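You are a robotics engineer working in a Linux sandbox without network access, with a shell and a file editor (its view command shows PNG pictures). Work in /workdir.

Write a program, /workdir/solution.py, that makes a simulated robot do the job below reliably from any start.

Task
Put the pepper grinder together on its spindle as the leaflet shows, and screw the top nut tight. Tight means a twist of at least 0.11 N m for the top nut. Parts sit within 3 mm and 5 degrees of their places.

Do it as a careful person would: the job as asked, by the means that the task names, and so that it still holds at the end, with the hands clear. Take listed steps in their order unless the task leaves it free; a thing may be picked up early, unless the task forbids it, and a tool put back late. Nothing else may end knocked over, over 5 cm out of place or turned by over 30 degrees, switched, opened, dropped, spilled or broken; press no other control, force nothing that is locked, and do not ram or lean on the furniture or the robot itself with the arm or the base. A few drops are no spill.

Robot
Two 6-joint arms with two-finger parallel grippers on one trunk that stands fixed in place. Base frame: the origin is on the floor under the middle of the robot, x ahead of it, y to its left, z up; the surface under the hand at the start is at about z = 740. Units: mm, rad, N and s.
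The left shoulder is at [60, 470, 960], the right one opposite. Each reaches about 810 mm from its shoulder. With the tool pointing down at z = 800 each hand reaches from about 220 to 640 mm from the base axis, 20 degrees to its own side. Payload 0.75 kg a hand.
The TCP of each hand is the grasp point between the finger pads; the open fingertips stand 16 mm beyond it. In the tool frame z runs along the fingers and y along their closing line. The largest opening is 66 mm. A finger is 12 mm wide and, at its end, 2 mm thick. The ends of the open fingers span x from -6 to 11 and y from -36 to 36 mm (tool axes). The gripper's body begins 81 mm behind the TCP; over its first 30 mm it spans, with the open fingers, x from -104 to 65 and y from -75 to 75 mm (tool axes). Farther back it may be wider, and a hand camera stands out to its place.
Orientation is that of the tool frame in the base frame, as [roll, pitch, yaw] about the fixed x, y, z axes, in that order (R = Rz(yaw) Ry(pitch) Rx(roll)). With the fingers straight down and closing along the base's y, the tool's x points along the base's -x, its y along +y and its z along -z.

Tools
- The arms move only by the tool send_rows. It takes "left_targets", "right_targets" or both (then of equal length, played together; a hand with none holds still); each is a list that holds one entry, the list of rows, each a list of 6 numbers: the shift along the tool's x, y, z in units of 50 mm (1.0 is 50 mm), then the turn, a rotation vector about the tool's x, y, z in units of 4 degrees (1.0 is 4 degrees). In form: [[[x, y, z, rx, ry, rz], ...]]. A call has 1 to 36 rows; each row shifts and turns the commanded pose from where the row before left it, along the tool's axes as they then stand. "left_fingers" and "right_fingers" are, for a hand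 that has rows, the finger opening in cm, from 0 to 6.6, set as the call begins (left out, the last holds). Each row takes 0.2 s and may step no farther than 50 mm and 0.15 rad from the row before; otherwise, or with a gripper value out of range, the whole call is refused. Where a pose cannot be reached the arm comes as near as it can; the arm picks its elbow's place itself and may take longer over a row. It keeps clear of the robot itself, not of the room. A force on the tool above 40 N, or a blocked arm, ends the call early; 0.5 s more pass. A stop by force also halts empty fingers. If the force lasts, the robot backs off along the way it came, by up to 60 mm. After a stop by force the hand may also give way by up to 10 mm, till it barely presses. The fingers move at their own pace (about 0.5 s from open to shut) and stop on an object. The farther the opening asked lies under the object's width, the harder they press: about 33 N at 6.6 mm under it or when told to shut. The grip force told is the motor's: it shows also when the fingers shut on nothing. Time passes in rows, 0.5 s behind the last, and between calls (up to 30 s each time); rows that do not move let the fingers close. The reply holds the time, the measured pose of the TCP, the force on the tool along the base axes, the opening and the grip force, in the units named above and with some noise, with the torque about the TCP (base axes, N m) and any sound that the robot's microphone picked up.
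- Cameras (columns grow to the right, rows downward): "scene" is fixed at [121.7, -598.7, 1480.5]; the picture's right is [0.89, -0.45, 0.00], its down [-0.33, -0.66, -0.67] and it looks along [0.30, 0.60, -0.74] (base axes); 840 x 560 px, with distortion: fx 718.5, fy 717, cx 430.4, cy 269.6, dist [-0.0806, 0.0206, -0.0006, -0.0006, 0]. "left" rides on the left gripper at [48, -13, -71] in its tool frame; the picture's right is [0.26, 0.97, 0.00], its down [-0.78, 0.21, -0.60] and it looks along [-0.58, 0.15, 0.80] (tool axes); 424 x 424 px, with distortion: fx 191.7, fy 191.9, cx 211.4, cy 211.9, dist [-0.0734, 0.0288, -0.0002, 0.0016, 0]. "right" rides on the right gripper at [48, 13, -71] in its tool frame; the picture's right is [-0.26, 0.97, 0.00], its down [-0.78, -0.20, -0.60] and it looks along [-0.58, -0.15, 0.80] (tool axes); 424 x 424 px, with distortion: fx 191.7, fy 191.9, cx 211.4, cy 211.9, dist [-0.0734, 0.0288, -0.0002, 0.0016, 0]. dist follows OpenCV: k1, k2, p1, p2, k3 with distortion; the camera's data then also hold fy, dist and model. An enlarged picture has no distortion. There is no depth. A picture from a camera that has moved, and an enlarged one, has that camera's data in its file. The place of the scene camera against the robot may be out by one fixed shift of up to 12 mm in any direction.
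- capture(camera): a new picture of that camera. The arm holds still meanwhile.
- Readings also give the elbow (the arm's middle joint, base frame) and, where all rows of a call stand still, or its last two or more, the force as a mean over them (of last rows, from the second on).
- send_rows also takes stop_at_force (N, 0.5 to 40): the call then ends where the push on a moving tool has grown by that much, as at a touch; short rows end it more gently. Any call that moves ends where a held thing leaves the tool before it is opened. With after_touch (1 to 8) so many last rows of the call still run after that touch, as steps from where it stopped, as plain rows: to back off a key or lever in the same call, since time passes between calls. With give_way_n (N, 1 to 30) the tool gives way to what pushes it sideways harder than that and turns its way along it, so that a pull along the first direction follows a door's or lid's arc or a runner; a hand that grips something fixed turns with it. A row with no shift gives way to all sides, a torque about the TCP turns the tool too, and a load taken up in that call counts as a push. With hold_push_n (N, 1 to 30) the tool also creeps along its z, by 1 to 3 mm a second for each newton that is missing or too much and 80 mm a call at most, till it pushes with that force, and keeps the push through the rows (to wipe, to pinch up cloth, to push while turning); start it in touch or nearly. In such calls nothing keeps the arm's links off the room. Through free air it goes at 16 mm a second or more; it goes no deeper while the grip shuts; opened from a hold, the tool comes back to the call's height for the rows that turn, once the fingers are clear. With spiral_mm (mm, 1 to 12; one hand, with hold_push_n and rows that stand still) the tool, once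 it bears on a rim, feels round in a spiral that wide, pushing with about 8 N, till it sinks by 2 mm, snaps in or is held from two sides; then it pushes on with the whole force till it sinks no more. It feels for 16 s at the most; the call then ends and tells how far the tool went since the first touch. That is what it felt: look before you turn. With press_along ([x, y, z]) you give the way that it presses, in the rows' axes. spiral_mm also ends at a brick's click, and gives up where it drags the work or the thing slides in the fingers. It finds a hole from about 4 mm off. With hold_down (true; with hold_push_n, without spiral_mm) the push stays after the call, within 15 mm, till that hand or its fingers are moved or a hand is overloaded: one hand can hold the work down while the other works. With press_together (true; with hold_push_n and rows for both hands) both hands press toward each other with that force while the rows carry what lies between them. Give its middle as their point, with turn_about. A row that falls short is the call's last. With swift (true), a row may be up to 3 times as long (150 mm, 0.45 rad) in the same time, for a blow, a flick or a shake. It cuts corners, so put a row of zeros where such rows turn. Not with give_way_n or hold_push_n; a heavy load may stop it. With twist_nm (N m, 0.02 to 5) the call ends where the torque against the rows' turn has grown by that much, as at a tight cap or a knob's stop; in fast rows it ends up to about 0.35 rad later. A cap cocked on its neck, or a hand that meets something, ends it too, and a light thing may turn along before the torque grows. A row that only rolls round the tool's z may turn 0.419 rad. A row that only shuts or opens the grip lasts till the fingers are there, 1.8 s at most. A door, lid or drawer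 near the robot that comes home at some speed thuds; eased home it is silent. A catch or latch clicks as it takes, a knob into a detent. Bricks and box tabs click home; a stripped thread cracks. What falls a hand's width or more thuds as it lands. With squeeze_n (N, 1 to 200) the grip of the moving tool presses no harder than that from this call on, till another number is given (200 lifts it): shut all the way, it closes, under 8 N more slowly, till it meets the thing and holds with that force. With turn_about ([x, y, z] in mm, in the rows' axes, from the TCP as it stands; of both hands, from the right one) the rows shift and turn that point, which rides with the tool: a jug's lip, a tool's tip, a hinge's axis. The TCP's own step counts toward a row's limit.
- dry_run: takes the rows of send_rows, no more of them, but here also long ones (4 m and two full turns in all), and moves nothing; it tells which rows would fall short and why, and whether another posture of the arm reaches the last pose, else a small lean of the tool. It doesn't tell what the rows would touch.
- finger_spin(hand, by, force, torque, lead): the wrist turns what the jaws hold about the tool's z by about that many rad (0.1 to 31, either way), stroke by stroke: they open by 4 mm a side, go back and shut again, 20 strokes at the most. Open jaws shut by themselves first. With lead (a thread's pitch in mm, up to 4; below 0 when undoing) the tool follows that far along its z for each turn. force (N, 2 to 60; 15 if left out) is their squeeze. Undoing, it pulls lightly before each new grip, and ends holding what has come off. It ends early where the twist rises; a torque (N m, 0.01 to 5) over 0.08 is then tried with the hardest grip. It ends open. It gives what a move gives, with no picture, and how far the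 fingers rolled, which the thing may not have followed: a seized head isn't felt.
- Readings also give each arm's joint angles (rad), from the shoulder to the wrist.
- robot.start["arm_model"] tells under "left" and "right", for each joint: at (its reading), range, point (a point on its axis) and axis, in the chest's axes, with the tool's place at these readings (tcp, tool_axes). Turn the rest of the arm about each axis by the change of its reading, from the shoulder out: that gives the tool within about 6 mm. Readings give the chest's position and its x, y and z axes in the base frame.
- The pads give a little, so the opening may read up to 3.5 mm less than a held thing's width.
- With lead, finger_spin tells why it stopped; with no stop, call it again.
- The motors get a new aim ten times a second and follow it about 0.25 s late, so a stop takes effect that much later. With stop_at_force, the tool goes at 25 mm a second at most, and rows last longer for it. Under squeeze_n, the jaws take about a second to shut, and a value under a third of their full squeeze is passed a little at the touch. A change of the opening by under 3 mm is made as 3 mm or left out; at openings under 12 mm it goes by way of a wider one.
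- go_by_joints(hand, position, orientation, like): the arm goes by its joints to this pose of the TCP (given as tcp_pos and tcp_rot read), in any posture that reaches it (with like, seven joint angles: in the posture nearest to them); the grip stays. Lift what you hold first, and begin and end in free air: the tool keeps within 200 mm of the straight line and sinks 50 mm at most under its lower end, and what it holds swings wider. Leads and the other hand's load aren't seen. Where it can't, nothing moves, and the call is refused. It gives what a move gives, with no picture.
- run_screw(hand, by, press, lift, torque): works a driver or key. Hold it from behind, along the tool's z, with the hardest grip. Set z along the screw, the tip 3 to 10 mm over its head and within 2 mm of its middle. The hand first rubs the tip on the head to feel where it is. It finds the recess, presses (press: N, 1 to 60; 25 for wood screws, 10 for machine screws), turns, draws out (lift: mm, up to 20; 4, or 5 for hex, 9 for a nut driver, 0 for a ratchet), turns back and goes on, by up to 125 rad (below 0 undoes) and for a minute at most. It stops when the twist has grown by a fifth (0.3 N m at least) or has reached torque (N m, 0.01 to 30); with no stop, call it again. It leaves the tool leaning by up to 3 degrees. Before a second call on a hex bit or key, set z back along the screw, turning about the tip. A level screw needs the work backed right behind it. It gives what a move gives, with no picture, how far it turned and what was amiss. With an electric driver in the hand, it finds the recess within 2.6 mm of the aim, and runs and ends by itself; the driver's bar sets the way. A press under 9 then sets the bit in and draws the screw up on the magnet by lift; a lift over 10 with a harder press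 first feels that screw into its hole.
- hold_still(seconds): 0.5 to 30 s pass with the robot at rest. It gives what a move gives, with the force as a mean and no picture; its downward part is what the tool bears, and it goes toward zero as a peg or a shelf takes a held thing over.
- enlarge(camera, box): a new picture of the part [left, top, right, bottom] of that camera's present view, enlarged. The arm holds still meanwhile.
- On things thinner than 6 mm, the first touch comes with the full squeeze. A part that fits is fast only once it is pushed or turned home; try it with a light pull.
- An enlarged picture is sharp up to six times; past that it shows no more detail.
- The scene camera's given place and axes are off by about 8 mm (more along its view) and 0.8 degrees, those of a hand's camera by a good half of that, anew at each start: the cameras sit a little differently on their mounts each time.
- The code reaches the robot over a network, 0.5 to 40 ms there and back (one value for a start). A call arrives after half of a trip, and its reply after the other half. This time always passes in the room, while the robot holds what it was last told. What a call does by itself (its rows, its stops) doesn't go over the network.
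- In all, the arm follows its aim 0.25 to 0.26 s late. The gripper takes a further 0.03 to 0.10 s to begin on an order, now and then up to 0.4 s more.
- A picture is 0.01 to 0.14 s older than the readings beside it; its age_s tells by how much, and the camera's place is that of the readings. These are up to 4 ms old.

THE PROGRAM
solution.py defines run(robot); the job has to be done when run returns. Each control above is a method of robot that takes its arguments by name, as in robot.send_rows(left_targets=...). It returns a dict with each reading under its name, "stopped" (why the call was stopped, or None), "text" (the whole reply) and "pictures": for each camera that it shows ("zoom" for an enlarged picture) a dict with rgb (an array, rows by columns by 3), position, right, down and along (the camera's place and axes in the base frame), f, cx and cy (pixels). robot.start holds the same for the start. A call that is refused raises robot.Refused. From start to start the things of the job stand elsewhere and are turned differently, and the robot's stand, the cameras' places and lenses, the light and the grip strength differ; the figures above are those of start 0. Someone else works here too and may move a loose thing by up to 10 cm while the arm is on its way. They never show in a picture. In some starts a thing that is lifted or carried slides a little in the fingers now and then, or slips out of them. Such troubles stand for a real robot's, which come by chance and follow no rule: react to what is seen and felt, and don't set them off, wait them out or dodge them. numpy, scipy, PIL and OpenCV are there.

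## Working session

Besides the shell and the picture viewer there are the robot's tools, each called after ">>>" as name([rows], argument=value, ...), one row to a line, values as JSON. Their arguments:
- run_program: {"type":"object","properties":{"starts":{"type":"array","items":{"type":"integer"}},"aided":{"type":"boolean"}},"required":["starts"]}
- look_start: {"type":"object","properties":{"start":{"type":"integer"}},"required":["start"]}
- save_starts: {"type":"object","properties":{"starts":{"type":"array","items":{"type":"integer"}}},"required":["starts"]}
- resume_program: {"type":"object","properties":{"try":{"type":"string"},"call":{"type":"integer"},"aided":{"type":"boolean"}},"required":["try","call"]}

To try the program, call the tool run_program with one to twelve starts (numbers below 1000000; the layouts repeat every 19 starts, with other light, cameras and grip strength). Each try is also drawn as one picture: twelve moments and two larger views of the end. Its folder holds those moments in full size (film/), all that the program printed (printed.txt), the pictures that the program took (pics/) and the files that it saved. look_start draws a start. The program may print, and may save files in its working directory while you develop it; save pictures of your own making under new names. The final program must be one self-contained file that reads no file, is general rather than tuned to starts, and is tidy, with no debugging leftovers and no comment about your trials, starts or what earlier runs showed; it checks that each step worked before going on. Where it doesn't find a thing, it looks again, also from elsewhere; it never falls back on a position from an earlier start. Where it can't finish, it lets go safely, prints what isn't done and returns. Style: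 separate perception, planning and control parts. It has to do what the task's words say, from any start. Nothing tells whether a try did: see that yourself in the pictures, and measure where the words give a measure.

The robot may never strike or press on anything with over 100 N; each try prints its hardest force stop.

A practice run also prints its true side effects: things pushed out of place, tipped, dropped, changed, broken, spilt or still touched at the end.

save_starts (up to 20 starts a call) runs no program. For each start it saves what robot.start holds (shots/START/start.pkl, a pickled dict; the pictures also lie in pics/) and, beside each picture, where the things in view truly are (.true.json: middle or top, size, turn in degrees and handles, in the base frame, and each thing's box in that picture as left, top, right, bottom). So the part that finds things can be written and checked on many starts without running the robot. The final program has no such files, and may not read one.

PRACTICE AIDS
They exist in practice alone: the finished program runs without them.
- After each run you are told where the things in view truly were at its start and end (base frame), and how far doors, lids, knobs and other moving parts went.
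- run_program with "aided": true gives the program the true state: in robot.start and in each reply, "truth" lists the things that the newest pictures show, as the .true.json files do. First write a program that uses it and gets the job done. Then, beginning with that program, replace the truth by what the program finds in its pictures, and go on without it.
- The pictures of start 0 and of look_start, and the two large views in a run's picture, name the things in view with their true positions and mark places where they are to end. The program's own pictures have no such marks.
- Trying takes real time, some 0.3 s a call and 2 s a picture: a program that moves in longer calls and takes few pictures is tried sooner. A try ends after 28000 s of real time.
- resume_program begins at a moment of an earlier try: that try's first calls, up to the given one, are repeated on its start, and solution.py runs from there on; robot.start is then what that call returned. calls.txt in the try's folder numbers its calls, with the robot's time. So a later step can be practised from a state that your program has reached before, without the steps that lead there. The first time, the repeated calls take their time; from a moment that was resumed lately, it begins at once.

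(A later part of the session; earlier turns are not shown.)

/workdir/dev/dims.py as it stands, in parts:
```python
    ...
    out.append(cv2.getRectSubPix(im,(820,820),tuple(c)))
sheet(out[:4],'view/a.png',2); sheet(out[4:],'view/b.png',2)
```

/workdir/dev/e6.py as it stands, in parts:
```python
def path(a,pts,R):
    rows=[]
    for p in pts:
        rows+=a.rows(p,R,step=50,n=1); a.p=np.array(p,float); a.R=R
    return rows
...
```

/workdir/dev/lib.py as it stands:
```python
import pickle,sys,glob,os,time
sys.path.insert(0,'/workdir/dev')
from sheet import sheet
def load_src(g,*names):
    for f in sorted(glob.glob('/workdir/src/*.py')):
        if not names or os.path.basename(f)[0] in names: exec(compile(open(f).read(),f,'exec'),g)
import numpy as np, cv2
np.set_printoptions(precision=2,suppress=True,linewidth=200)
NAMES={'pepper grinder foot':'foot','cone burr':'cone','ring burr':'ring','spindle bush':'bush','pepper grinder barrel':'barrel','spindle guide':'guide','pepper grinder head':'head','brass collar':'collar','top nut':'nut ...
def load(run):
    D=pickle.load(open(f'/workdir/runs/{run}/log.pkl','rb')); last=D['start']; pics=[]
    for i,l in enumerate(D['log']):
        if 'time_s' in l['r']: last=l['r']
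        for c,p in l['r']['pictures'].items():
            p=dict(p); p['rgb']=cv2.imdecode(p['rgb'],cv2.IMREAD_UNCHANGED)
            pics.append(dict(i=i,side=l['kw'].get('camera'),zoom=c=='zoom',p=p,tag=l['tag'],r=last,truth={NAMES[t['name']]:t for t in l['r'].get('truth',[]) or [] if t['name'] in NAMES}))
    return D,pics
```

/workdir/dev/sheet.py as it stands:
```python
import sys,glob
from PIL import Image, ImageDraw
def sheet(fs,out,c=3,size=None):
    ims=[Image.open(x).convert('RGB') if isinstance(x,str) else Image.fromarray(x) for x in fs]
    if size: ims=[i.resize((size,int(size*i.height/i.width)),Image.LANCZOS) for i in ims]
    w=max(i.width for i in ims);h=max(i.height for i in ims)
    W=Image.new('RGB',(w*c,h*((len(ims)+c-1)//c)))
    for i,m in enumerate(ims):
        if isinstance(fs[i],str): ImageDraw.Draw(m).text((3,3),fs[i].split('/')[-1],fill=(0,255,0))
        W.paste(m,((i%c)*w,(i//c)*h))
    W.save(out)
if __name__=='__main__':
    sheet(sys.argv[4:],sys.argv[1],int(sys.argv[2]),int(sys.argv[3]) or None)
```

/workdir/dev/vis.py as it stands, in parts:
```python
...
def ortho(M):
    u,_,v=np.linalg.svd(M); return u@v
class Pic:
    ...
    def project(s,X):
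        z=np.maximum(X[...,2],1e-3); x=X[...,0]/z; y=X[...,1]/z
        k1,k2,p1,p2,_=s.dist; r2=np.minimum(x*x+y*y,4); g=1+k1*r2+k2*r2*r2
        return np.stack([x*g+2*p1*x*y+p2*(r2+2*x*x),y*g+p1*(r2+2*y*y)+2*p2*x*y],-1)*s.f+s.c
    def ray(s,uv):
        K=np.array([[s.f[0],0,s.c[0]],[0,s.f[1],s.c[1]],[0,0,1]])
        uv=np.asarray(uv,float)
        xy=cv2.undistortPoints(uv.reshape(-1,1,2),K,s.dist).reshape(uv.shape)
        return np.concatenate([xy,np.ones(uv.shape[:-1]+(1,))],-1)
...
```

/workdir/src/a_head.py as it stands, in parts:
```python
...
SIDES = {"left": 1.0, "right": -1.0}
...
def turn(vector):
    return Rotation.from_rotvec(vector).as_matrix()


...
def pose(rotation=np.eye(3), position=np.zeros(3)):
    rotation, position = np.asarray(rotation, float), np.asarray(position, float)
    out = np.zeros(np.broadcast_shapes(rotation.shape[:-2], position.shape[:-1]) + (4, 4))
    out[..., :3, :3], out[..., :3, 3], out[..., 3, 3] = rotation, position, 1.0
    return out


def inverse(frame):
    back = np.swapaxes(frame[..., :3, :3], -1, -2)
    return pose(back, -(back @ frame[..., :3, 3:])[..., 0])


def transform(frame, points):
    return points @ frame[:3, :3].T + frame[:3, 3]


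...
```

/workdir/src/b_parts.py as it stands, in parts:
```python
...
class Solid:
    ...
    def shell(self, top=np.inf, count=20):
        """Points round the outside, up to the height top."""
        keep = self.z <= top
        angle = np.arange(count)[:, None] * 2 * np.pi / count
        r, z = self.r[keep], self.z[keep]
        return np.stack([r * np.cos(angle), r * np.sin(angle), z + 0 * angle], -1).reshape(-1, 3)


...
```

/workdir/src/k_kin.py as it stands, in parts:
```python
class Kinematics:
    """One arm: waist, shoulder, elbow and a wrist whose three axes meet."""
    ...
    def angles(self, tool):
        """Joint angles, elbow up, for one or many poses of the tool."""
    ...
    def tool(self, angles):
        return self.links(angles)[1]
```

```bash
cd /workdir; cat > dev/col.py <<'EOF'
import sys; sys.path.insert(0,'/workdir/dev')
from lib import *
import vis
load_src(globals(),'a','b')
F={k:[] for k in list(SOLIDS)+['table']}; tabs=[]
for s in range(10):
    D,P=load(f'010_start{s}'); L=pickle.load(open(f'runs/010_start{s}/pnp.pkl','rb'))
    for p in P:
        o=L.get(p['i'])
        if o is None or o['sc']<0.6 or o['sd']>0.2: continue
        pic=vis.Pic(p['p']); l=np.log(cv2.GaussianBlur(pic.rgb.astype(np.float32),(0,0),0.7)+12)
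        f=np.stack([l[...,0]-l[...,2],l[...,0]-l[...,1],l.mean(2)],-1)
        M={}
        for n,c in o['T'].items():
            X=(SOLIDS[n].shell(20 if n=='foot' else np.inf)+[c[0],c[1],740]-o['pos'])@o['R']
            if X[:,2].min()<50 or np.abs(X[:,:2]/X[:,2:]).max()>1.3: continue
            M[n]=cv2.fillConvexPoly(np.zeros((424,424),np.uint8),cv2.convexHull(np.round(pic.project(X)).astype(np.int32)),1)
        anyp=sum(M.values())
        v,u=np.mgrid[:424,:424]; d=pic.ray(np.stack([u,v],-1))@o['R'].T; X=o['pos']+d*((740-o['pos'][2])/d[...,2:])
        wall=[t['centre'][0] for t in D['start']['truth'] if t['name']=='leaflet'][0]-105
        tab=(d[...,2]<0)&(X[...,0]<wall-10)&(X[...,0]>wall-270)&(X[...,1]>-200)&(X[...,1]<400)&~o['fm']&(cv2.dilate(anyp,np.ones((9,9)))==0)
        if tab.sum()<2000: continue
        t=np.median(f[tab],0); tabs.append(np.r_[s,t])
        F['table'].append((f[tab]-t)[::20])
        for n,m in M.items():
            k=(cv2.erode(m,np.ones((3,3)))>0)&~o['fm']&(anyp==1)
            F[n].append(f[k]-t)
tabs=np.array(tabs); print(np.percentile(tabs[:,1:],[0,5,50,95,100],axis=0))
ims=[]
for n,v in F.items():
    v=np.vstack(v); print(n,len(v),np.percentile(v,[5,25,50,75,95],axis=0).T.tolist().__repr__()[:0],*np.percentile(v,[5,25,50,75,95],axis=0).T)
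    row=[]
    for j,rg in ((1,(-.5,.7)),(2,(-2,1))):
        H=np.histogram2d(v[:,j],v[:,0],bins=120,range=[rg,(-.8,1.2)])[0]; H=(np.log1p(H/H.max()*300)/np.log(301)*255).astype(np.uint8)
        im=cv2.cvtColor(cv2.resize(H[::-1],(360,300),interpolation=cv2.INTER_NEAREST),cv2.COLOR_GRAY2RGB)
        for x in np.arange(-.8,1.2,.2): im[:,int((x+.8)*180)]=(90,0,0) if abs(x)>.01 else (255,0,0)
        for y in np.arange(-2,1,.2 if j==1 else .5):
            r=int(300-(y-rg[0])/(rg[1]-rg[0])*300)
            if 0<=r<300: im[r]=(90,0,0) if abs(y)>.01 else (255,0,0)
        cv2.putText(im,n,(5,20),0,.7,(0,255,0)); row.append(im)
    ims.append(np.vstack(row))
sheet(ims,'view/a.png',5)
EOF
python3 dev/col.py
```

```text
[[0.3  0.1  4.69]
 [0.32 0.11 4.77]
 [0.38 0.16 5.02]
 [0.45 0.19 5.2 ]
 [0.46 0.19 5.24]]
foot 103684  [-0.41 -0.38 -0.36 -0.32 -0.08] [-0.17 -0.16 -0.14 -0.12 -0.02] [-0.53 -0.14  0.13  0.37  0.56]
cone 13288  [-0.42 -0.35 -0.18 -0.03  0.06] [-0.17 -0.13 -0.06 -0.    0.03] [-1.18 -0.99 -0.79 -0.53 -0.21]
ring 44761  [-0.38 -0.33 -0.22 -0.06  0.06] [-0.15 -0.13 -0.08 -0.02  0.03] [-0.76 -0.55 -0.31  0.15  0.49]
bush 11347  [-0.34 -0.3  -0.25 -0.17 -0.09] [-0.14 -0.13 -0.11 -0.07 -0.03] [-0.53 -0.27 -0.02  0.29  0.44]
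barrel 184602  [-0.06  0.15  0.25  0.33  0.49] [0.02 0.1  0.16 0.2  0.28] [-1.82 -1.14 -0.95 -0.68 -0.25]
guide 58049  [-0.41 -0.39 -0.38 -0.34 -0.15] [-0.17 -0.16 -0.15 -0.13 -0.05] [-1.14 -0.76 -0.66 -0.58 -0.46]
head 71842  [-0.12  0.05  0.19  0.28  0.37] [0.01 0.1  0.15 0.19 0.23] [-1.09 -0.8  -0.59 -0.4  -0.14]
collar 10362  [0.11 0.46 0.61 0.73 1.01] [-0.1   0.05  0.08  0.12  0.2 ] [-1.01 -0.66 -0.43 -0.09  0.29]
nut 14857  [-0.38 -0.33 -0.22 -0.02  0.07] [-0.15 -0.13 -0.08 -0.    0.03] [-0.58 -0.45 -0.21  0.12  0.42]
table 199560  [-0.03 -0.01  0.    0.02  0.04] [-0.02 -0.01 -0.    0.01  0.02] [-0.13 -0.04  0.    0.04  0.08]
```

View /workdir/view/a.png

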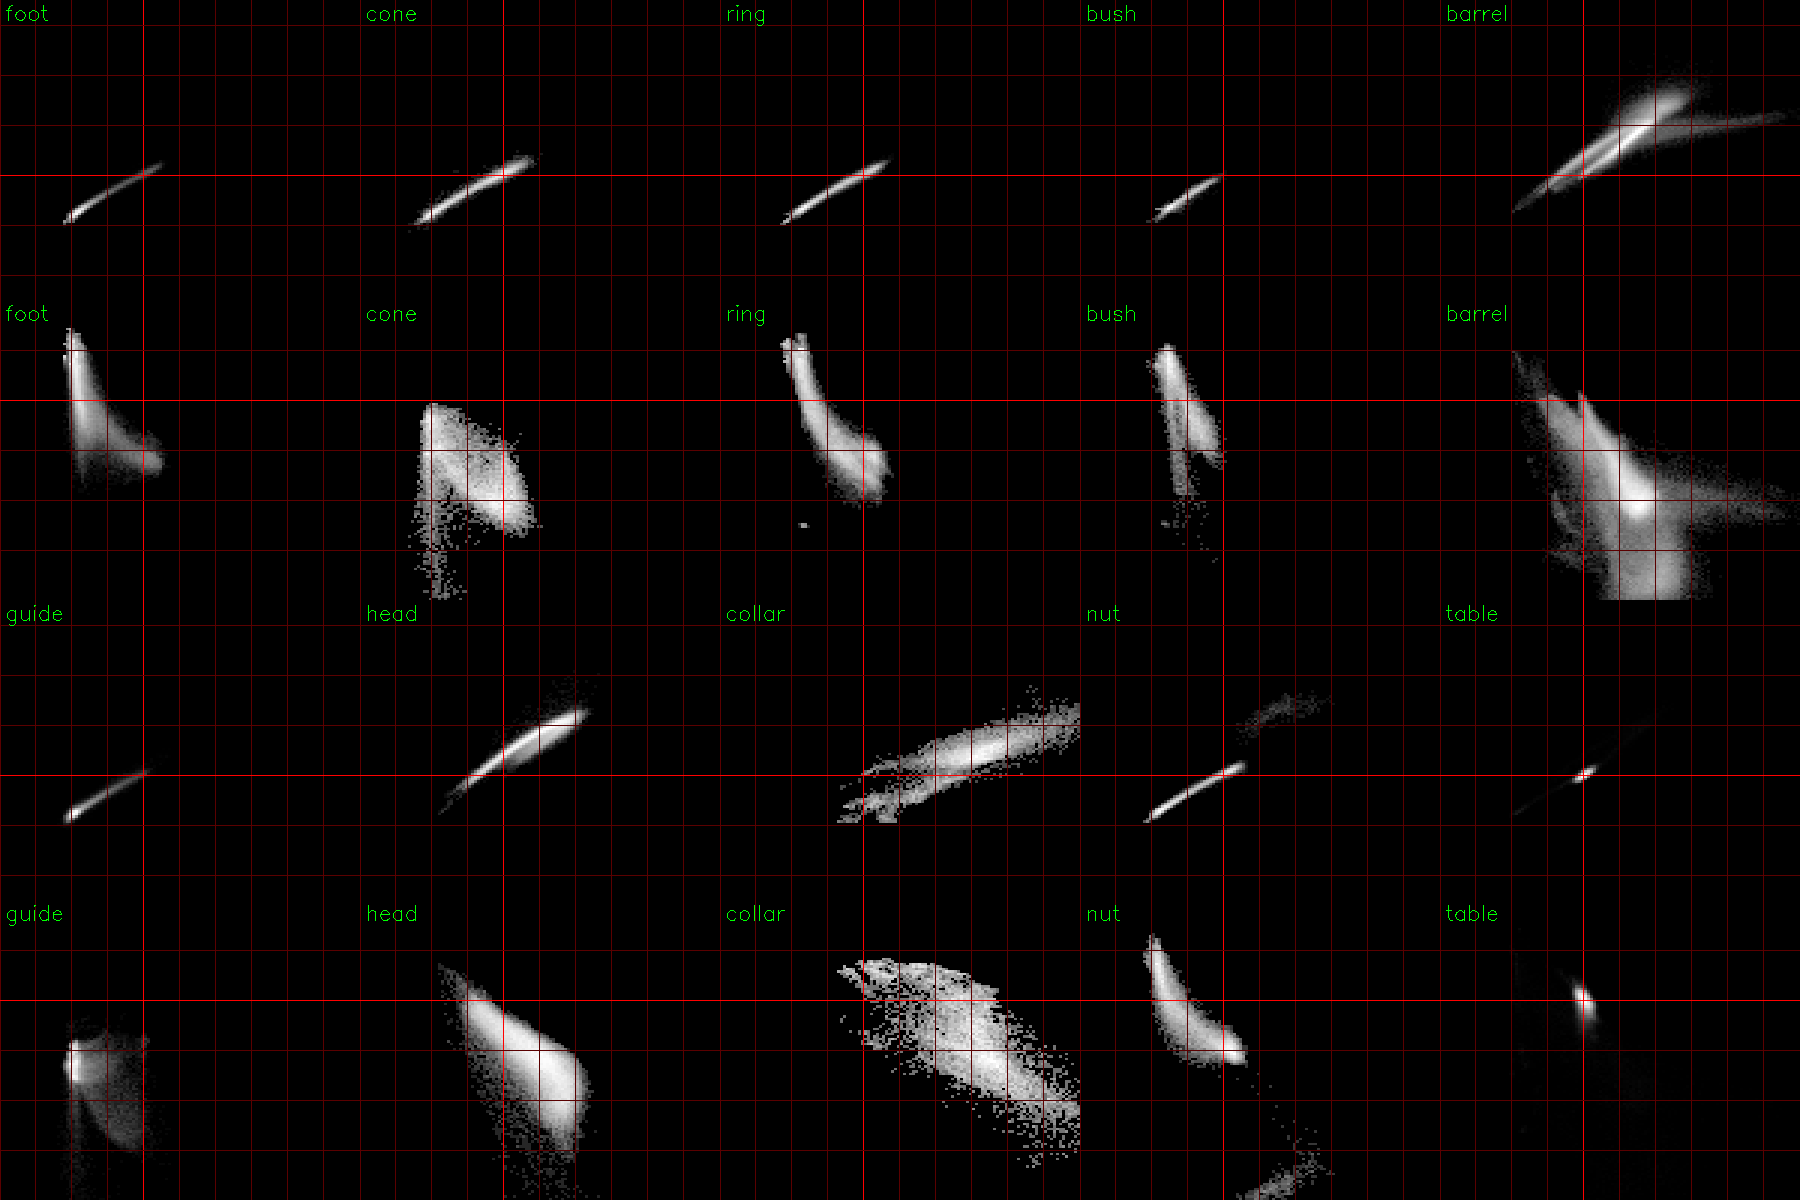

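```bash
cd /workdir; cat > dev/fing0.py <<'EOF'
import sys; sys.path.insert(0,'/workdir/dev')
from lib import *
load_src(globals(),'a','b','k')
import vis
def read(r,side): return pose(Rotation.from_euler('xyz',r[side+'_tcp_rot']).as_matrix(),r[side+'_tcp_pos'])
def cam(p): return pose(vis.ortho(np.array([p['right'],p['down'],p['along']]).T),p['position'])
out={}
for s in range(10):
    D,P=load(f'010_start{s}'); L=pickle.load(open(f'runs/010_start{s}/pnp.pkl','rb'))
    for side in SIDES:
        K=Kinematics(D['start']['arm_model'][side],np.array(D['start']['chest position']))
        M=inverse(read(D['start'],side))@cam(D['start']['pictures'][side])
        S=[p for p in P if p['side']==side and p['i'] in L and L[p['i']]['sc']>.57]
        q=K.angles(np.array([cam(p['p'])@inverse(M) for p in S])); C=np.array([pose(L[p['i']]['R'],L[p['i']]['pos']) for p in S]); sd=np.array([L[p['i']]['sd'] for p in S])+.05
        def mount(x): return pose(turn(x[9:12]/57.3)@M[:3,:3],M[:3,3]+x[6:9])
        def f(x):
            E=K.tool(q+x[:6]/57.3)@mount(x); pts=np.array([[0,-60,280.],[150,-100,250],[-150,-100,250],[0,50,350]])
            r=[(transform(inverse(e)@c,pts)-pts)*.15/w for e,c,w in zip(E,C,sd)]
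            return np.r_[np.ravel(r),x[:6]/5,x[6:9]/10,x[9:]/.5]
        R=least_squares(f,np.zeros(12),loss='soft_l1'); x=R.x
        print(s,side,M[:3,3],x,np.median(np.abs(R.fun)).round(2)); out[s,side]=dict(M=M,mount=mount(x),x=x)
pickle.dump(out,open('dev/mounts.pkl','wb'))
# triangulate hand-picked finger points
D=pickle.load(open('runs/008_start3/log.pkl','rb')); pic=vis.Pic([l for l in D['log'] if l['kind']=='pic'][0]['pic']); Mt=out[3,'right']['mount']
def tri(obs):
    def f(x): return np.ravel([pic.project(transform(inverse(Mt),np.array([x[0],sg*(op/2+x[1]),x[2]])))-uv for sg,op,uv in obs])
    R=least_squares(f,[0,0,0.]); print(R.x,R.fun)
tri([(-1,66,(149,188)),(1,66,(284,156)),(-1,35,(177,181)),(1,35,(251,163))])
tri([(-1,66,(156,204)),(1,66,(285,174)),(-1,35,(184,197)),(1,35,(254,181))])
EOF
python3 dev/fing0.py
```

```text
0 left [ 47.45 -13.11 -71.25] [-1.25 -0.05  0.21  2.47 -1.13 -0.72 -1.51  8.07 -2.17 -0.28  0.12 -0.02] 0.65
0 right [ 48.54  12.76 -70.41] [-0.98  0.09 -0.23  1.8   0.82 -3.28  5.47  2.16 -3.34 -0.25 -0.4  -0.03] 0.53
1 left [ 48.19 -13.67 -71.25] [-2.05 -0.21  0.41  4.24 -1.66  1.02 -3.89  1.14  4.23 -0.    0.48  0.01] 0.55
1 right [ 48.33  13.65 -70.58] [ 1.37 -0.19  0.25 -2.47 -1.21  1.34 -2.22  0.11  5.12  0.29 -0.25  0.01] 0.51
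2 left [ 47.57 -12.7  -71.57] [ -1.22  -0.34   0.36   1.34  -1.52   0.96   3.59   0.58 -11.11   0.    -0.1    0.01] 0.45
2 right [ 48.92  12.46 -70.54] [-0.12  0.78 -1.01 -1.27  1.84 -1.6  -2.95  0.53  1.08 -0.29  0.02 -0.02] 0.36
3 left [ 48.94 -12.56 -71.47] [ 0.3  -0.87  0.8  -1.91 -1.27  0.22  2.25  2.76 10.03  0.12 -0.26 -0.  ] 0.52
3 right [ 47.26  13.12 -70.37] [-0.94 -0.59  0.5   3.68 -0.53  1.37 -0.38 -3.98  1.88 -0.46 -0.56  0.02] 0.59
4 left [ 48.2  -11.62 -71.1 ] [-1.7   1.29 -1.06  5.52  0.    0.17 -1.28  1.13 -2.14 -0.14  0.21 -0.  ] 0.85
4 right [ 47.38  11.95 -70.51] [ 0.19  0.71 -1.44 -1.14  2.12  4.24 -1.49  1.36  7.7  -0.07 -0.13  0.03] 0.54
5 left [ 48.73 -13.7  -71.36] [-0.35 -0.1   0.38  0.   -1.55 -1.87  2.62  0.08 -2.32  0.19 -0.18 -0.02] 0.39
5 right [ 47.76  13.42 -70.67] [-0.05 -0.55  0.29  0.88 -0.51  4.93 -6.92 -0.41  2.18 -0.42 -0.44  0.03] 0.46
6 left [ 48.51 -13.37 -71.3 ] [-1.23 -0.23  0.35  2.3  -1.68 -5.04  4.15 -0.98 -5.63  0.16  0.07 -0.04] 0.48
6 right [ 47.73  13.12 -70.52] [-0.32 -0.3   0.48  0.61 -0.12 -1.28  3.5   7.11 -4.88 -0.48  0.09 -0.02] 0.22
7 left [ 48.5  -12.12 -71.45] [-0.33 -1.43  1.5  -1.2  -3.25 -2.85  3.12  3.95 -1.41 -0.09  0.2  -0.03] 0.59
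7 right [ 47.1   12.46 -70.69] [-0.51 -0.16  0.18  1.36 -0.27 -0.43 -2.04  3.76 -6.64  0.02  0.29 -0.01] 0.31
8 left [ 48.31 -12.02 -71.16] [-0.11  0.57 -0.9   2.17  1.59  5.21  1.37  1.51 -1.69  0.05  0.06  0.03] 0.46
8 right [ 47.64  12.58 -70.43] [-0.65 -0.18 -0.35  0.8   1.5   2.95 -1.95  2.11  1.94 -0.16  0.3   0.02] 0.55
9 left [ 47.86 -13.32 -71.17] [ 1.11 -0.19  0.47 -3.21 -0.33  0.52 -0.83  2.82 -2.38  0.22 -0.24 -0.  ] 0.47
9 right [ 48.16  13.02 -70.76] [-0.46 -0.38 -0.01  1.62 -0.03  2.1   3.23  3.68 -7.06 -0.04  0.    0.01] 0.41
[ 6.38  1.68 19.23] [ 0.18  0.65 -0.74 -0.86 -0.4   0.57  0.06 -0.06]
[-3.01  1.49 18.04] [ 0.45  0.01 -0.5  -0.22 -1.07  0.64 -0.27 -0.08]
```

```bash
cd /workdir; ls; ls src dev runs | head -120; cat src/a_head.py src/k_kin.py
```

```text
dev
pics
runs
shots
solution.py
src
start0
view
dev:
arm.py
armfit.py
base.py
col.py
dbg.py
dims.py
e1.py
e2.py
e3.py
e4.py
e5.py
e6.py
e7.py
fing0.py
hyst.py
kin.py
label.py
lib.py
mounts.pkl
pnp.py
pnp0.pkl
pnp15.pkl
pnp3.pkl
pnp6.pkl
rect.py
sheet.py
step.py
vis.py

runs:
002_start13
003_start0
004_start18
005_start0
005_start15
005_start3
005_start6
006_start3
007_start3
008_start3
009_start3
009_start6
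010_start0
010_start1
010_start2
010_start3
010_start4
010_start5
010_start6
010_start7
010_start8
010_start9

src:
a_head.py
b_parts.py
k_kin.py
"""Put the pepper grinder together on its spindle and screw the top nut tight.

Units are mm, rad, N and s. A pose is a 4 x 4 matrix; unless said otherwise it is in the base frame.
"""
from collections import namedtuple

import cv2
import numpy as np
from scipy.optimize import least_squares
from scipy.spatial.transform import Rotation

SIDES = {"left": 1.0, "right": -1.0}
UP = np.array([0.0, 0.0, 1.0])


class Failure(Exception):
    """A step of the job could not be done."""


# ======================================================================================
# Geometry
# ======================================================================================

def unit(v):
    v = np.asarray(v, float)
    return v / np.maximum(np.linalg.norm(v, axis=-1, keepdims=True), 1e-12)


def turn(vector):
    return Rotation.from_rotvec(vector).as_matrix()


def turn_vector(matrix):
    return Rotation.from_matrix(matrix).as_rotvec()


def angle_between(a, b):
    return np.arctan2(np.linalg.norm(np.cross(a, b), axis=-1), (a * b).sum(-1))


def turn_onto(a, b):
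    """The smallest rotation that takes the direction a to b."""
    return turn(unit(np.cross(a, b)) * angle_between(a, b))


def pose(rotation=np.eye(3), position=np.zeros(3)):
    rotation, position = np.asarray(rotation, float), np.asarray(position, float)
    out = np.zeros(np.broadcast_shapes(rotation.shape[:-2], position.shape[:-1]) + (4, 4))
    out[..., :3, :3], out[..., :3, 3], out[..., 3, 3] = rotation, position, 1.0
    return out


def inverse(frame):
    back = np.swapaxes(frame[..., :3, :3], -1, -2)
    return pose(back, -(back @ frame[..., :3, 3:])[..., 0])


def transform(frame, points):
    return points @ frame[:3, :3].T + frame[:3, 3]


def shifted(frame, shift):
    return pose(frame[..., :3, :3], frame[..., :3, 3] + shift)


def between(start, end, shares):
    """Poses on the straight way from start to end."""
    shares = np.asarray(shares, float)[:, None]
    spin = turn_vector(start[:3, :3].T @ end[:3, :3])
    return pose(start[:3, :3] @ turn(shares * spin), start[:3, 3] + shares * (end[:3, 3] - start[:3, 3]))


def hand_turn(yaw, tilt):
    """Fingers down, closing level, leaning out by tilt toward the heading yaw."""
    yaw, tilt = np.broadcast_arrays(np.asarray(yaw, float), np.asarray(tilt, float))
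    angles = np.stack([np.pi - tilt, yaw], -1)
    return Rotation.from_euler("yz", angles.reshape(-1, 2)).as_matrix().reshape(yaw.shape + (3, 3))


class Kinematics:
    """One arm: waist, shoulder, elbow and a wrist whose three axes meet."""

    def __init__(self, model, chest):
        joints = [j for j, axis in enumerate(model["axis"]) if np.any(axis)]
        points = np.array(model["point"])[joints] + chest
        tool = pose(np.array(model["tool_axes"]).T, np.array(model["tcp"]) + chest)
        self.shoulder = points[1]
        self.upper, self.fore, self.hand = np.linalg.norm(np.diff([*points[[1, 2, 4]], tool[:3, 3]], axis=0), axis=1)
        sense = np.where([1, 0, 0, 1, 0, 1], np.sign(model["axis"][0][2]), 1.0)[:, None]
        travel = (np.array(model["range"]) - np.array(model["at"])[:, None])[joints]
        self.limits = np.sort(self.angles(tool)[:, None] + sense * travel)

    def wrist(self, tool):
        return tool[..., :3, 3] - self.hand * tool[..., :3, 2]

    def angles(self, tool):
        """Joint angles, elbow up, for one or many poses of the tool."""
        reach = self.wrist(tool) - self.shoulder
        length = np.linalg.norm(reach, axis=-1)
        waist = np.arctan2(reach[..., 1], reach[..., 0])
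        dip = -np.arcsin(reach[..., 2] / length)
        upper, fore = (np.arccos(np.clip((a * a + length ** 2 - b * b) / (2 * a * length), -1, 1))
                       for a, b in ((self.upper, self.fore), (self.fore, self.upper)))
        level = np.stack([-np.sin(waist), np.cos(waist), 0 * waist], -1)
        slope = dip + fore
        forearm = np.stack([np.cos(waist) * np.cos(slope), np.sin(waist) * np.cos(slope), -np.sin(slope)], -1)
        closing, along = tool[..., :3, 1], tool[..., :3, 2]
        hinge = unit(np.cross(forearm, along))
        twist, roll = (np.arctan2((np.cross(a, b) * axis).sum(-1), (a * b).sum(-1))
                       for a, b, axis in ((level, hinge, forearm), (hinge, closing, along)))
        return np.stack([waist, dip - upper, upper + fore, twist, angle_between(forearm, along), roll], -1)

    def links(self, angles):
        """The elbow's place and the tool's pose at these joint angles."""
        frame, places = np.eye(3), [self.shoulder]
        for joint, (axis, length) in enumerate(zip((2, 1, 1, 0, 1, 0), (0, self.upper, self.fore, 0, self.hand, 0))):
            cos, sin = np.cos(angles[..., joint]), np.sin(angles[..., joint])
            step = np.zeros(cos.shape + (3, 3))
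            i, j = (axis + 1) % 3, (axis + 2) % 3
            step[..., axis, axis], step[..., i, i], step[..., j, j] = 1, cos, cos
            step[..., j, i], step[..., i, j] = sin, -sin
            frame = frame @ step
            places.append(places[-1] + length * frame[..., 0])
        return places[2], pose(frame[..., ::-1] * [-1, 1, 1], places[-1])

    def tool(self, angles):
        return self.links(angles)[1]
```

```bash
cd /workdir; cat src/b_parts.py; cat dev/dbg.py dev/lib.py dev/e7.py
```

```text
# ======================================================================================
# The parts
# ======================================================================================

class Solid:
    """A turned shape. Its profile lists (radius, height, how well the edge shows) from the
    bottom up the outside, over the top and down the bore."""

    CELLS_PER_MM = 10

    def __init__(self, profile):
        self.r, self.z, self.crease = np.array(profile, float).T
        steps = np.diff([self.r, self.z]).T
        self.normals, self.lengths = unit(steps[:, ::-1] * [1, -1]), np.linalg.norm(steps, axis=1)
        self.radius, self.height = self.r.max(), self.z.max()
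        corners = np.round(np.c_[self.r, self.z] * self.CELLS_PER_MM).astype(np.int32)
        section = cv2.fillPoly(np.zeros(corners.max(0)[::-1] + 3, np.uint8), [corners], 1)
        self.section = cv2.erode(section, np.ones((5, 5), np.uint8)).astype(bool)
        self.section[0] = False

    def hides(self, points, eye):
        """Which points the solid hides from the eye, both in its own frame."""
        rays = unit(eye - points)
        span = np.hypot(self.height, 2 * self.radius)
        nearest = (([0, 0, self.height / 2] - points) * rays).sum(1)
        first = np.maximum(nearest - span / 2, 0.6)
        last = np.maximum(np.minimum(nearest + span / 2, np.linalg.norm(eye - points, axis=1)), first)
        depths = first[:, None] + (last - first)[:, None] * np.linspace(0, 1, 60) ** 1.3
        probes = (points[:, None] + rays[:, None] * depths[..., None]) * self.CELLS_PER_MM
        rows = np.clip(np.round(probes[..., 2]), 0, self.section.shape[0] - 1).astype(int)
        columns = np.minimum(np.round(np.hypot(probes[..., 0], probes[..., 1])), self.section.shape[1] - 1)
        return self.section[rows, columns.astype(int)].any(1)

    def edges(self, eye, gap):
        """Points about gap apart on the edges that the eye sees, with their tangents and weights."""
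        out, heading = np.hypot(eye[0], eye[1]), np.arctan2(eye[1], eye[0])
        rows = []
        for i in np.flatnonzero(self.r[1:-1] > 0.5) + 1:
            r, z = self.r[i], self.z[i]
            count = int(np.clip(2 * np.pi * r / gap, 10, 120))
            angle = (np.arange(count) + 0.5) * 2 * np.pi / count
            below, above = self.normals[i - 1:i + 1] @ [out * np.cos(angle) - r, np.full(count, eye[2] - z)] > 0
            weight = np.where(below & above, self.crease[i], below ^ above)
            cos, sin = np.cos(angle), np.sin(angle)
            rows.append(np.c_[r * cos, r * sin, np.full(count, z), -sin, cos, np.zeros(count), weight])
        for i in np.flatnonzero(self.normals[:, 0] > 0.05):
            across, along = self.normals[i]
            cos = (self.r[i] - along * (eye[2] - self.z[i]) / across) / max(out, 1e-6)
            count = int(min(round(self.lengths[i] * out / np.hypot(out, eye[2] - self.z[i]) / gap), 40))
            if abs(cos) < 1 and count:
                share = (np.arange(count) + 0.5) / count
                r, z = (v[i] + share * (v[i + 1] - v[i]) for v in (self.r, self.z))
                for sin in np.sqrt(1 - cos * cos) * np.array([1, -1]):
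                    rows.append(np.c_[r * cos, r * sin, z, np.tile([-along * cos, -along * sin, across, 1], (count, 1))])
        rows = np.vstack(rows)
        rows = rows[rows[:, 6] > 0]
        rows = rows[~self.hides(rows[:, :3], np.array([out, 0, eye[2]]))]
        spin = turn(heading * UP).T
        return rows[:, :3] @ spin, rows[:, 3:6] @ spin, rows[:, 6]

    def shell(self, top=np.inf, count=20):
        """Points round the outside, up to the height top."""
        keep = self.z <= top
        angle = np.arange(count)[:, None] * 2 * np.pi / count
        r, z = self.r[keep], self.z[keep]
        return np.stack([r * np.cos(angle), r * np.sin(angle), z + 0 * angle], -1).reshape(-1, 3)


def washer(outer, inner, height, bevel):
    return [(inner, 0, 0), (outer - bevel, 0, 0.3), (outer, bevel, 0.3), (outer, height - bevel, 0.7),
            (outer - bevel, height, 1), (inner + bevel, height, 0.7), (inner, height - bevel, 1), (inner, 0, 0)]


PROFILES = {
    'foot':[(0,0,0),(28,0,.3),(29,1,.3),(29,12,.7),(27,14,1),(19,14,.7),(19,17.5,.7),(17.5,19,1),(3,19,0),(3,154,0),(3,165,.3),(1.8,167,1),(0,167,0)],
    'cone':[(3.5,0,0),(11,0,1),(11.2,9,0),(7.5,18,.5),(3.5,18,1),(3.5,0,0)],
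    'ring':washer(18.3,12,16,.6),
    'bush':washer(7.5,3.5,24,.6),
    'barrel':[(20,0,0),(25.5,0,.3),(27,3,1),(27,10.5,1),(25.2,14.5,0),(26,19,0),(24,45,0),(23.7,60,0),(24.5,78,0),(26,90,0),(26,93,0),(24.3,95,.5),(20,95,1),(20,0,0)],
    'guide':[(3.5,0,0),(17,0,0),(19.5,2.5,0),(19.5,7,0),(24.5,7,1),(24.5,15,.5),(3.5,15,1),(3.5,0,0)],
    'head':[(3.5,0,0),(23,0,0),(25.8,4,0),(26.3,12,0),(25.3,20,0),(19.5,27.5,0),(9,32,0),(3.5,32,1),(3.5,0,0)],
    'collar':washer(10,3.5,8,.6),
    'nut':[(0,0,0),(9.5,0,.3),(10.3,.8,.3),(10.3,12,0),(8.5,17,0),(4.5,20,0),(0,20,0)]}
SOLIDS = {k: Solid(v) for k, v in PROFILES.items()}


# ---- development only
import pickle, time
np.set_printoptions(precision=2, suppress=True, linewidth=200)
LOG = []
class Tap:
    def __init__(s, robot):
        s._r = robot; s.start = robot.start; s.Refused = robot.Refused; s.tag = ''
        s.truth = {t['name']: t for t in robot.start.get('truth', [])}
    def __getattr__(s, name):
        f = getattr(s._r, name)
        def call(**kw):
            r = f(**kw)
            if name != 'dry_run':
                s.truth.update({t['name']: t for t in r.get('truth', []) or []})
            o = dict(r)
            o['pictures'] = {c: {k: (cv2.imencode('.png', v)[1] if k == 'rgb' and KEEP else None if k == 'rgb' else v) for k, v in p.items()} for c, p in r.get('pictures', {}).items()}
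            LOG.append(dict(name=name, kw=kw, r=o, tag=s.tag))
            return r
        return call
    def save(s):
        pickle.dump(dict(start=s.start, log=LOG), open('log.pkl', 'wb'))
KEEP = True
import pickle,sys,glob,os,time
sys.path.insert(0,'/workdir/dev')
from sheet import sheet
def load_src(g,*names):
    for f in sorted(glob.glob('/workdir/src/*.py')):
        if not names or os.path.basename(f)[0] in names: exec(compile(open(f).read(),f,'exec'),g)
import numpy as np, cv2
np.set_printoptions(precision=2,suppress=True,linewidth=200)
NAMES={'pepper grinder foot':'foot','cone burr':'cone','ring burr':'ring','spindle bush':'bush','pepper grinder barrel':'barrel','spindle guide':'guide','pepper grinder head':'head','brass collar':'collar','top nut':'nut'}
def load(run):
    D=pickle.load(open(f'/workdir/runs/{run}/log.pkl','rb')); last=D['start']; pics=[]
    for i,l in enumerate(D['log']):
        if 'time_s' in l['r']: last=l['r']
        for c,p in l['r']['pictures'].items():
            p=dict(p); p['rgb']=cv2.imdecode(p['rgb'],cv2.IMREAD_UNCHANGED)
            pics.append(dict(i=i,side=l['kw'].get('camera'),zoom=c=='zoom',p=p,tag=l['tag'],r=last,truth={NAMES[t['name']]:t for t in l['r'].get('truth',[]) or [] if t['name'] in NAMES}))
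    return D,pics
def read(r,side): return pose(Rotation.from_euler('xyz',r[side+'_tcp_rot']).as_matrix(),r[side+'_tcp_pos'])
class A:
    def __init__(s,robot,side):
        s.robot,s.side=robot,side; s.K=Kinematics(robot.start['arm_model'][side],np.array(robot.start['chest position'])); s.cmd=read(robot.start,side)
    def head(s,T):
        w=s.K.angles(T)[0]; return w+(np.arctan2(-T[0,1],T[1,1])-w+np.pi)%(2*np.pi)-np.pi
    def go(s,T,fingers=None,step=45):
        a,b=s.cmd,T; d=s.head(b)-s.head(a)
        n=int(max(1,np.ceil(np.linalg.norm(b[:3,3]-a[:3,3])/step),np.ceil((abs(d)+angle_between(a[:3,2],b[:3,2]))/.12)))
        f=np.r_[np.arange(1,n),n-.4,n-.1,n]/n
        P=between(a,pose(turn(-d*UP)@b[:3,:3],b[:3,3]),f); P[:,:3,:3]=turn(f[:,None]*d*UP)@P[:,:3,:3]
        rows=[]
        for X in P:
            D=inverse(s.cmd)@X; rows.append([float(v) for v in np.r_[D[:3,3]/50,np.degrees(turn_vector(D[:3,:3]))/4]]); s.cmd=X
        for i in range(0,len(rows),36):
            kw={s.side+'_targets':[rows[i:i+36]]}
            if fingers is not None: kw[s.side+'_fingers']=fingers/10
            r=s.robot.send_rows(**kw)
        print(s.side,T[:3,3],read(r,s.side)[:3,3]-T[:3,3],s.K.angles(T),r['stopped'])
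def run(robot):
    robot=Tap(robot)
    arms={s:A(robot,s) for s in SIDES}
    for s,a in arms.items():
        a.go(pose(a.cmd[:3,:3],[a.cmd[0,3]-20,a.cmd[1,3]+SIDES[s]*30,1040])); a.go(pose(hand_turn(0,0),[280,SIDES[s]*450,1050]))
    for s,a in arms.items():
        g=SIDES[s]; seen=set()
        for i,(x,y,z,yaw,tilt) in enumerate([(340,330,1030,0,15),(440,300,1030,-90,5),(430,200,1030,-150,0),(390,0,1030,-50,20),(380,100,1030,-10,28),(320,90,1030,0,0),(340,80,1030,70,0),(330,150,960,-20,35)]):
            a.go(pose(hand_turn(g*np.radians(yaw),np.radians(tilt)),[x,g*y,z]))
            robot.tag='survey'; r=robot.capture(camera=s)
            for t in r['truth']:
                if 'box' in t and t['name']!='leaflet' and t['name'] not in seen and abs(t['centre'][1])<480:
                    b=t['box']; c=np.array([b[0]+b[2],b[1]+b[3]])/2; h=max(35,max(b[2]-b[0],b[3]-b[1])*.5+15)
                    if c[1]<165 and min(c)>h and max(c)<424-h:
                        seen.add(t['name']); robot.tag='zoom '+t['name']; robot.enlarge(camera=s,box=[int(v) for v in (*(c-h),*(c+h))])
            if i==1:
                for op in (66,36,12):
                    a.go(a.cmd,fingers=op); robot.tag='finger'; robot.capture(camera=s); robot.enlarge(camera=s,box=[110,110,320,320])
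                a.go(a.cmd,fingers=66)
        a.go(shifted(a.cmd,[0,0,80])); a.go(pose(hand_turn(0,0),[280,g*450,1050]))
    robot.save()
```

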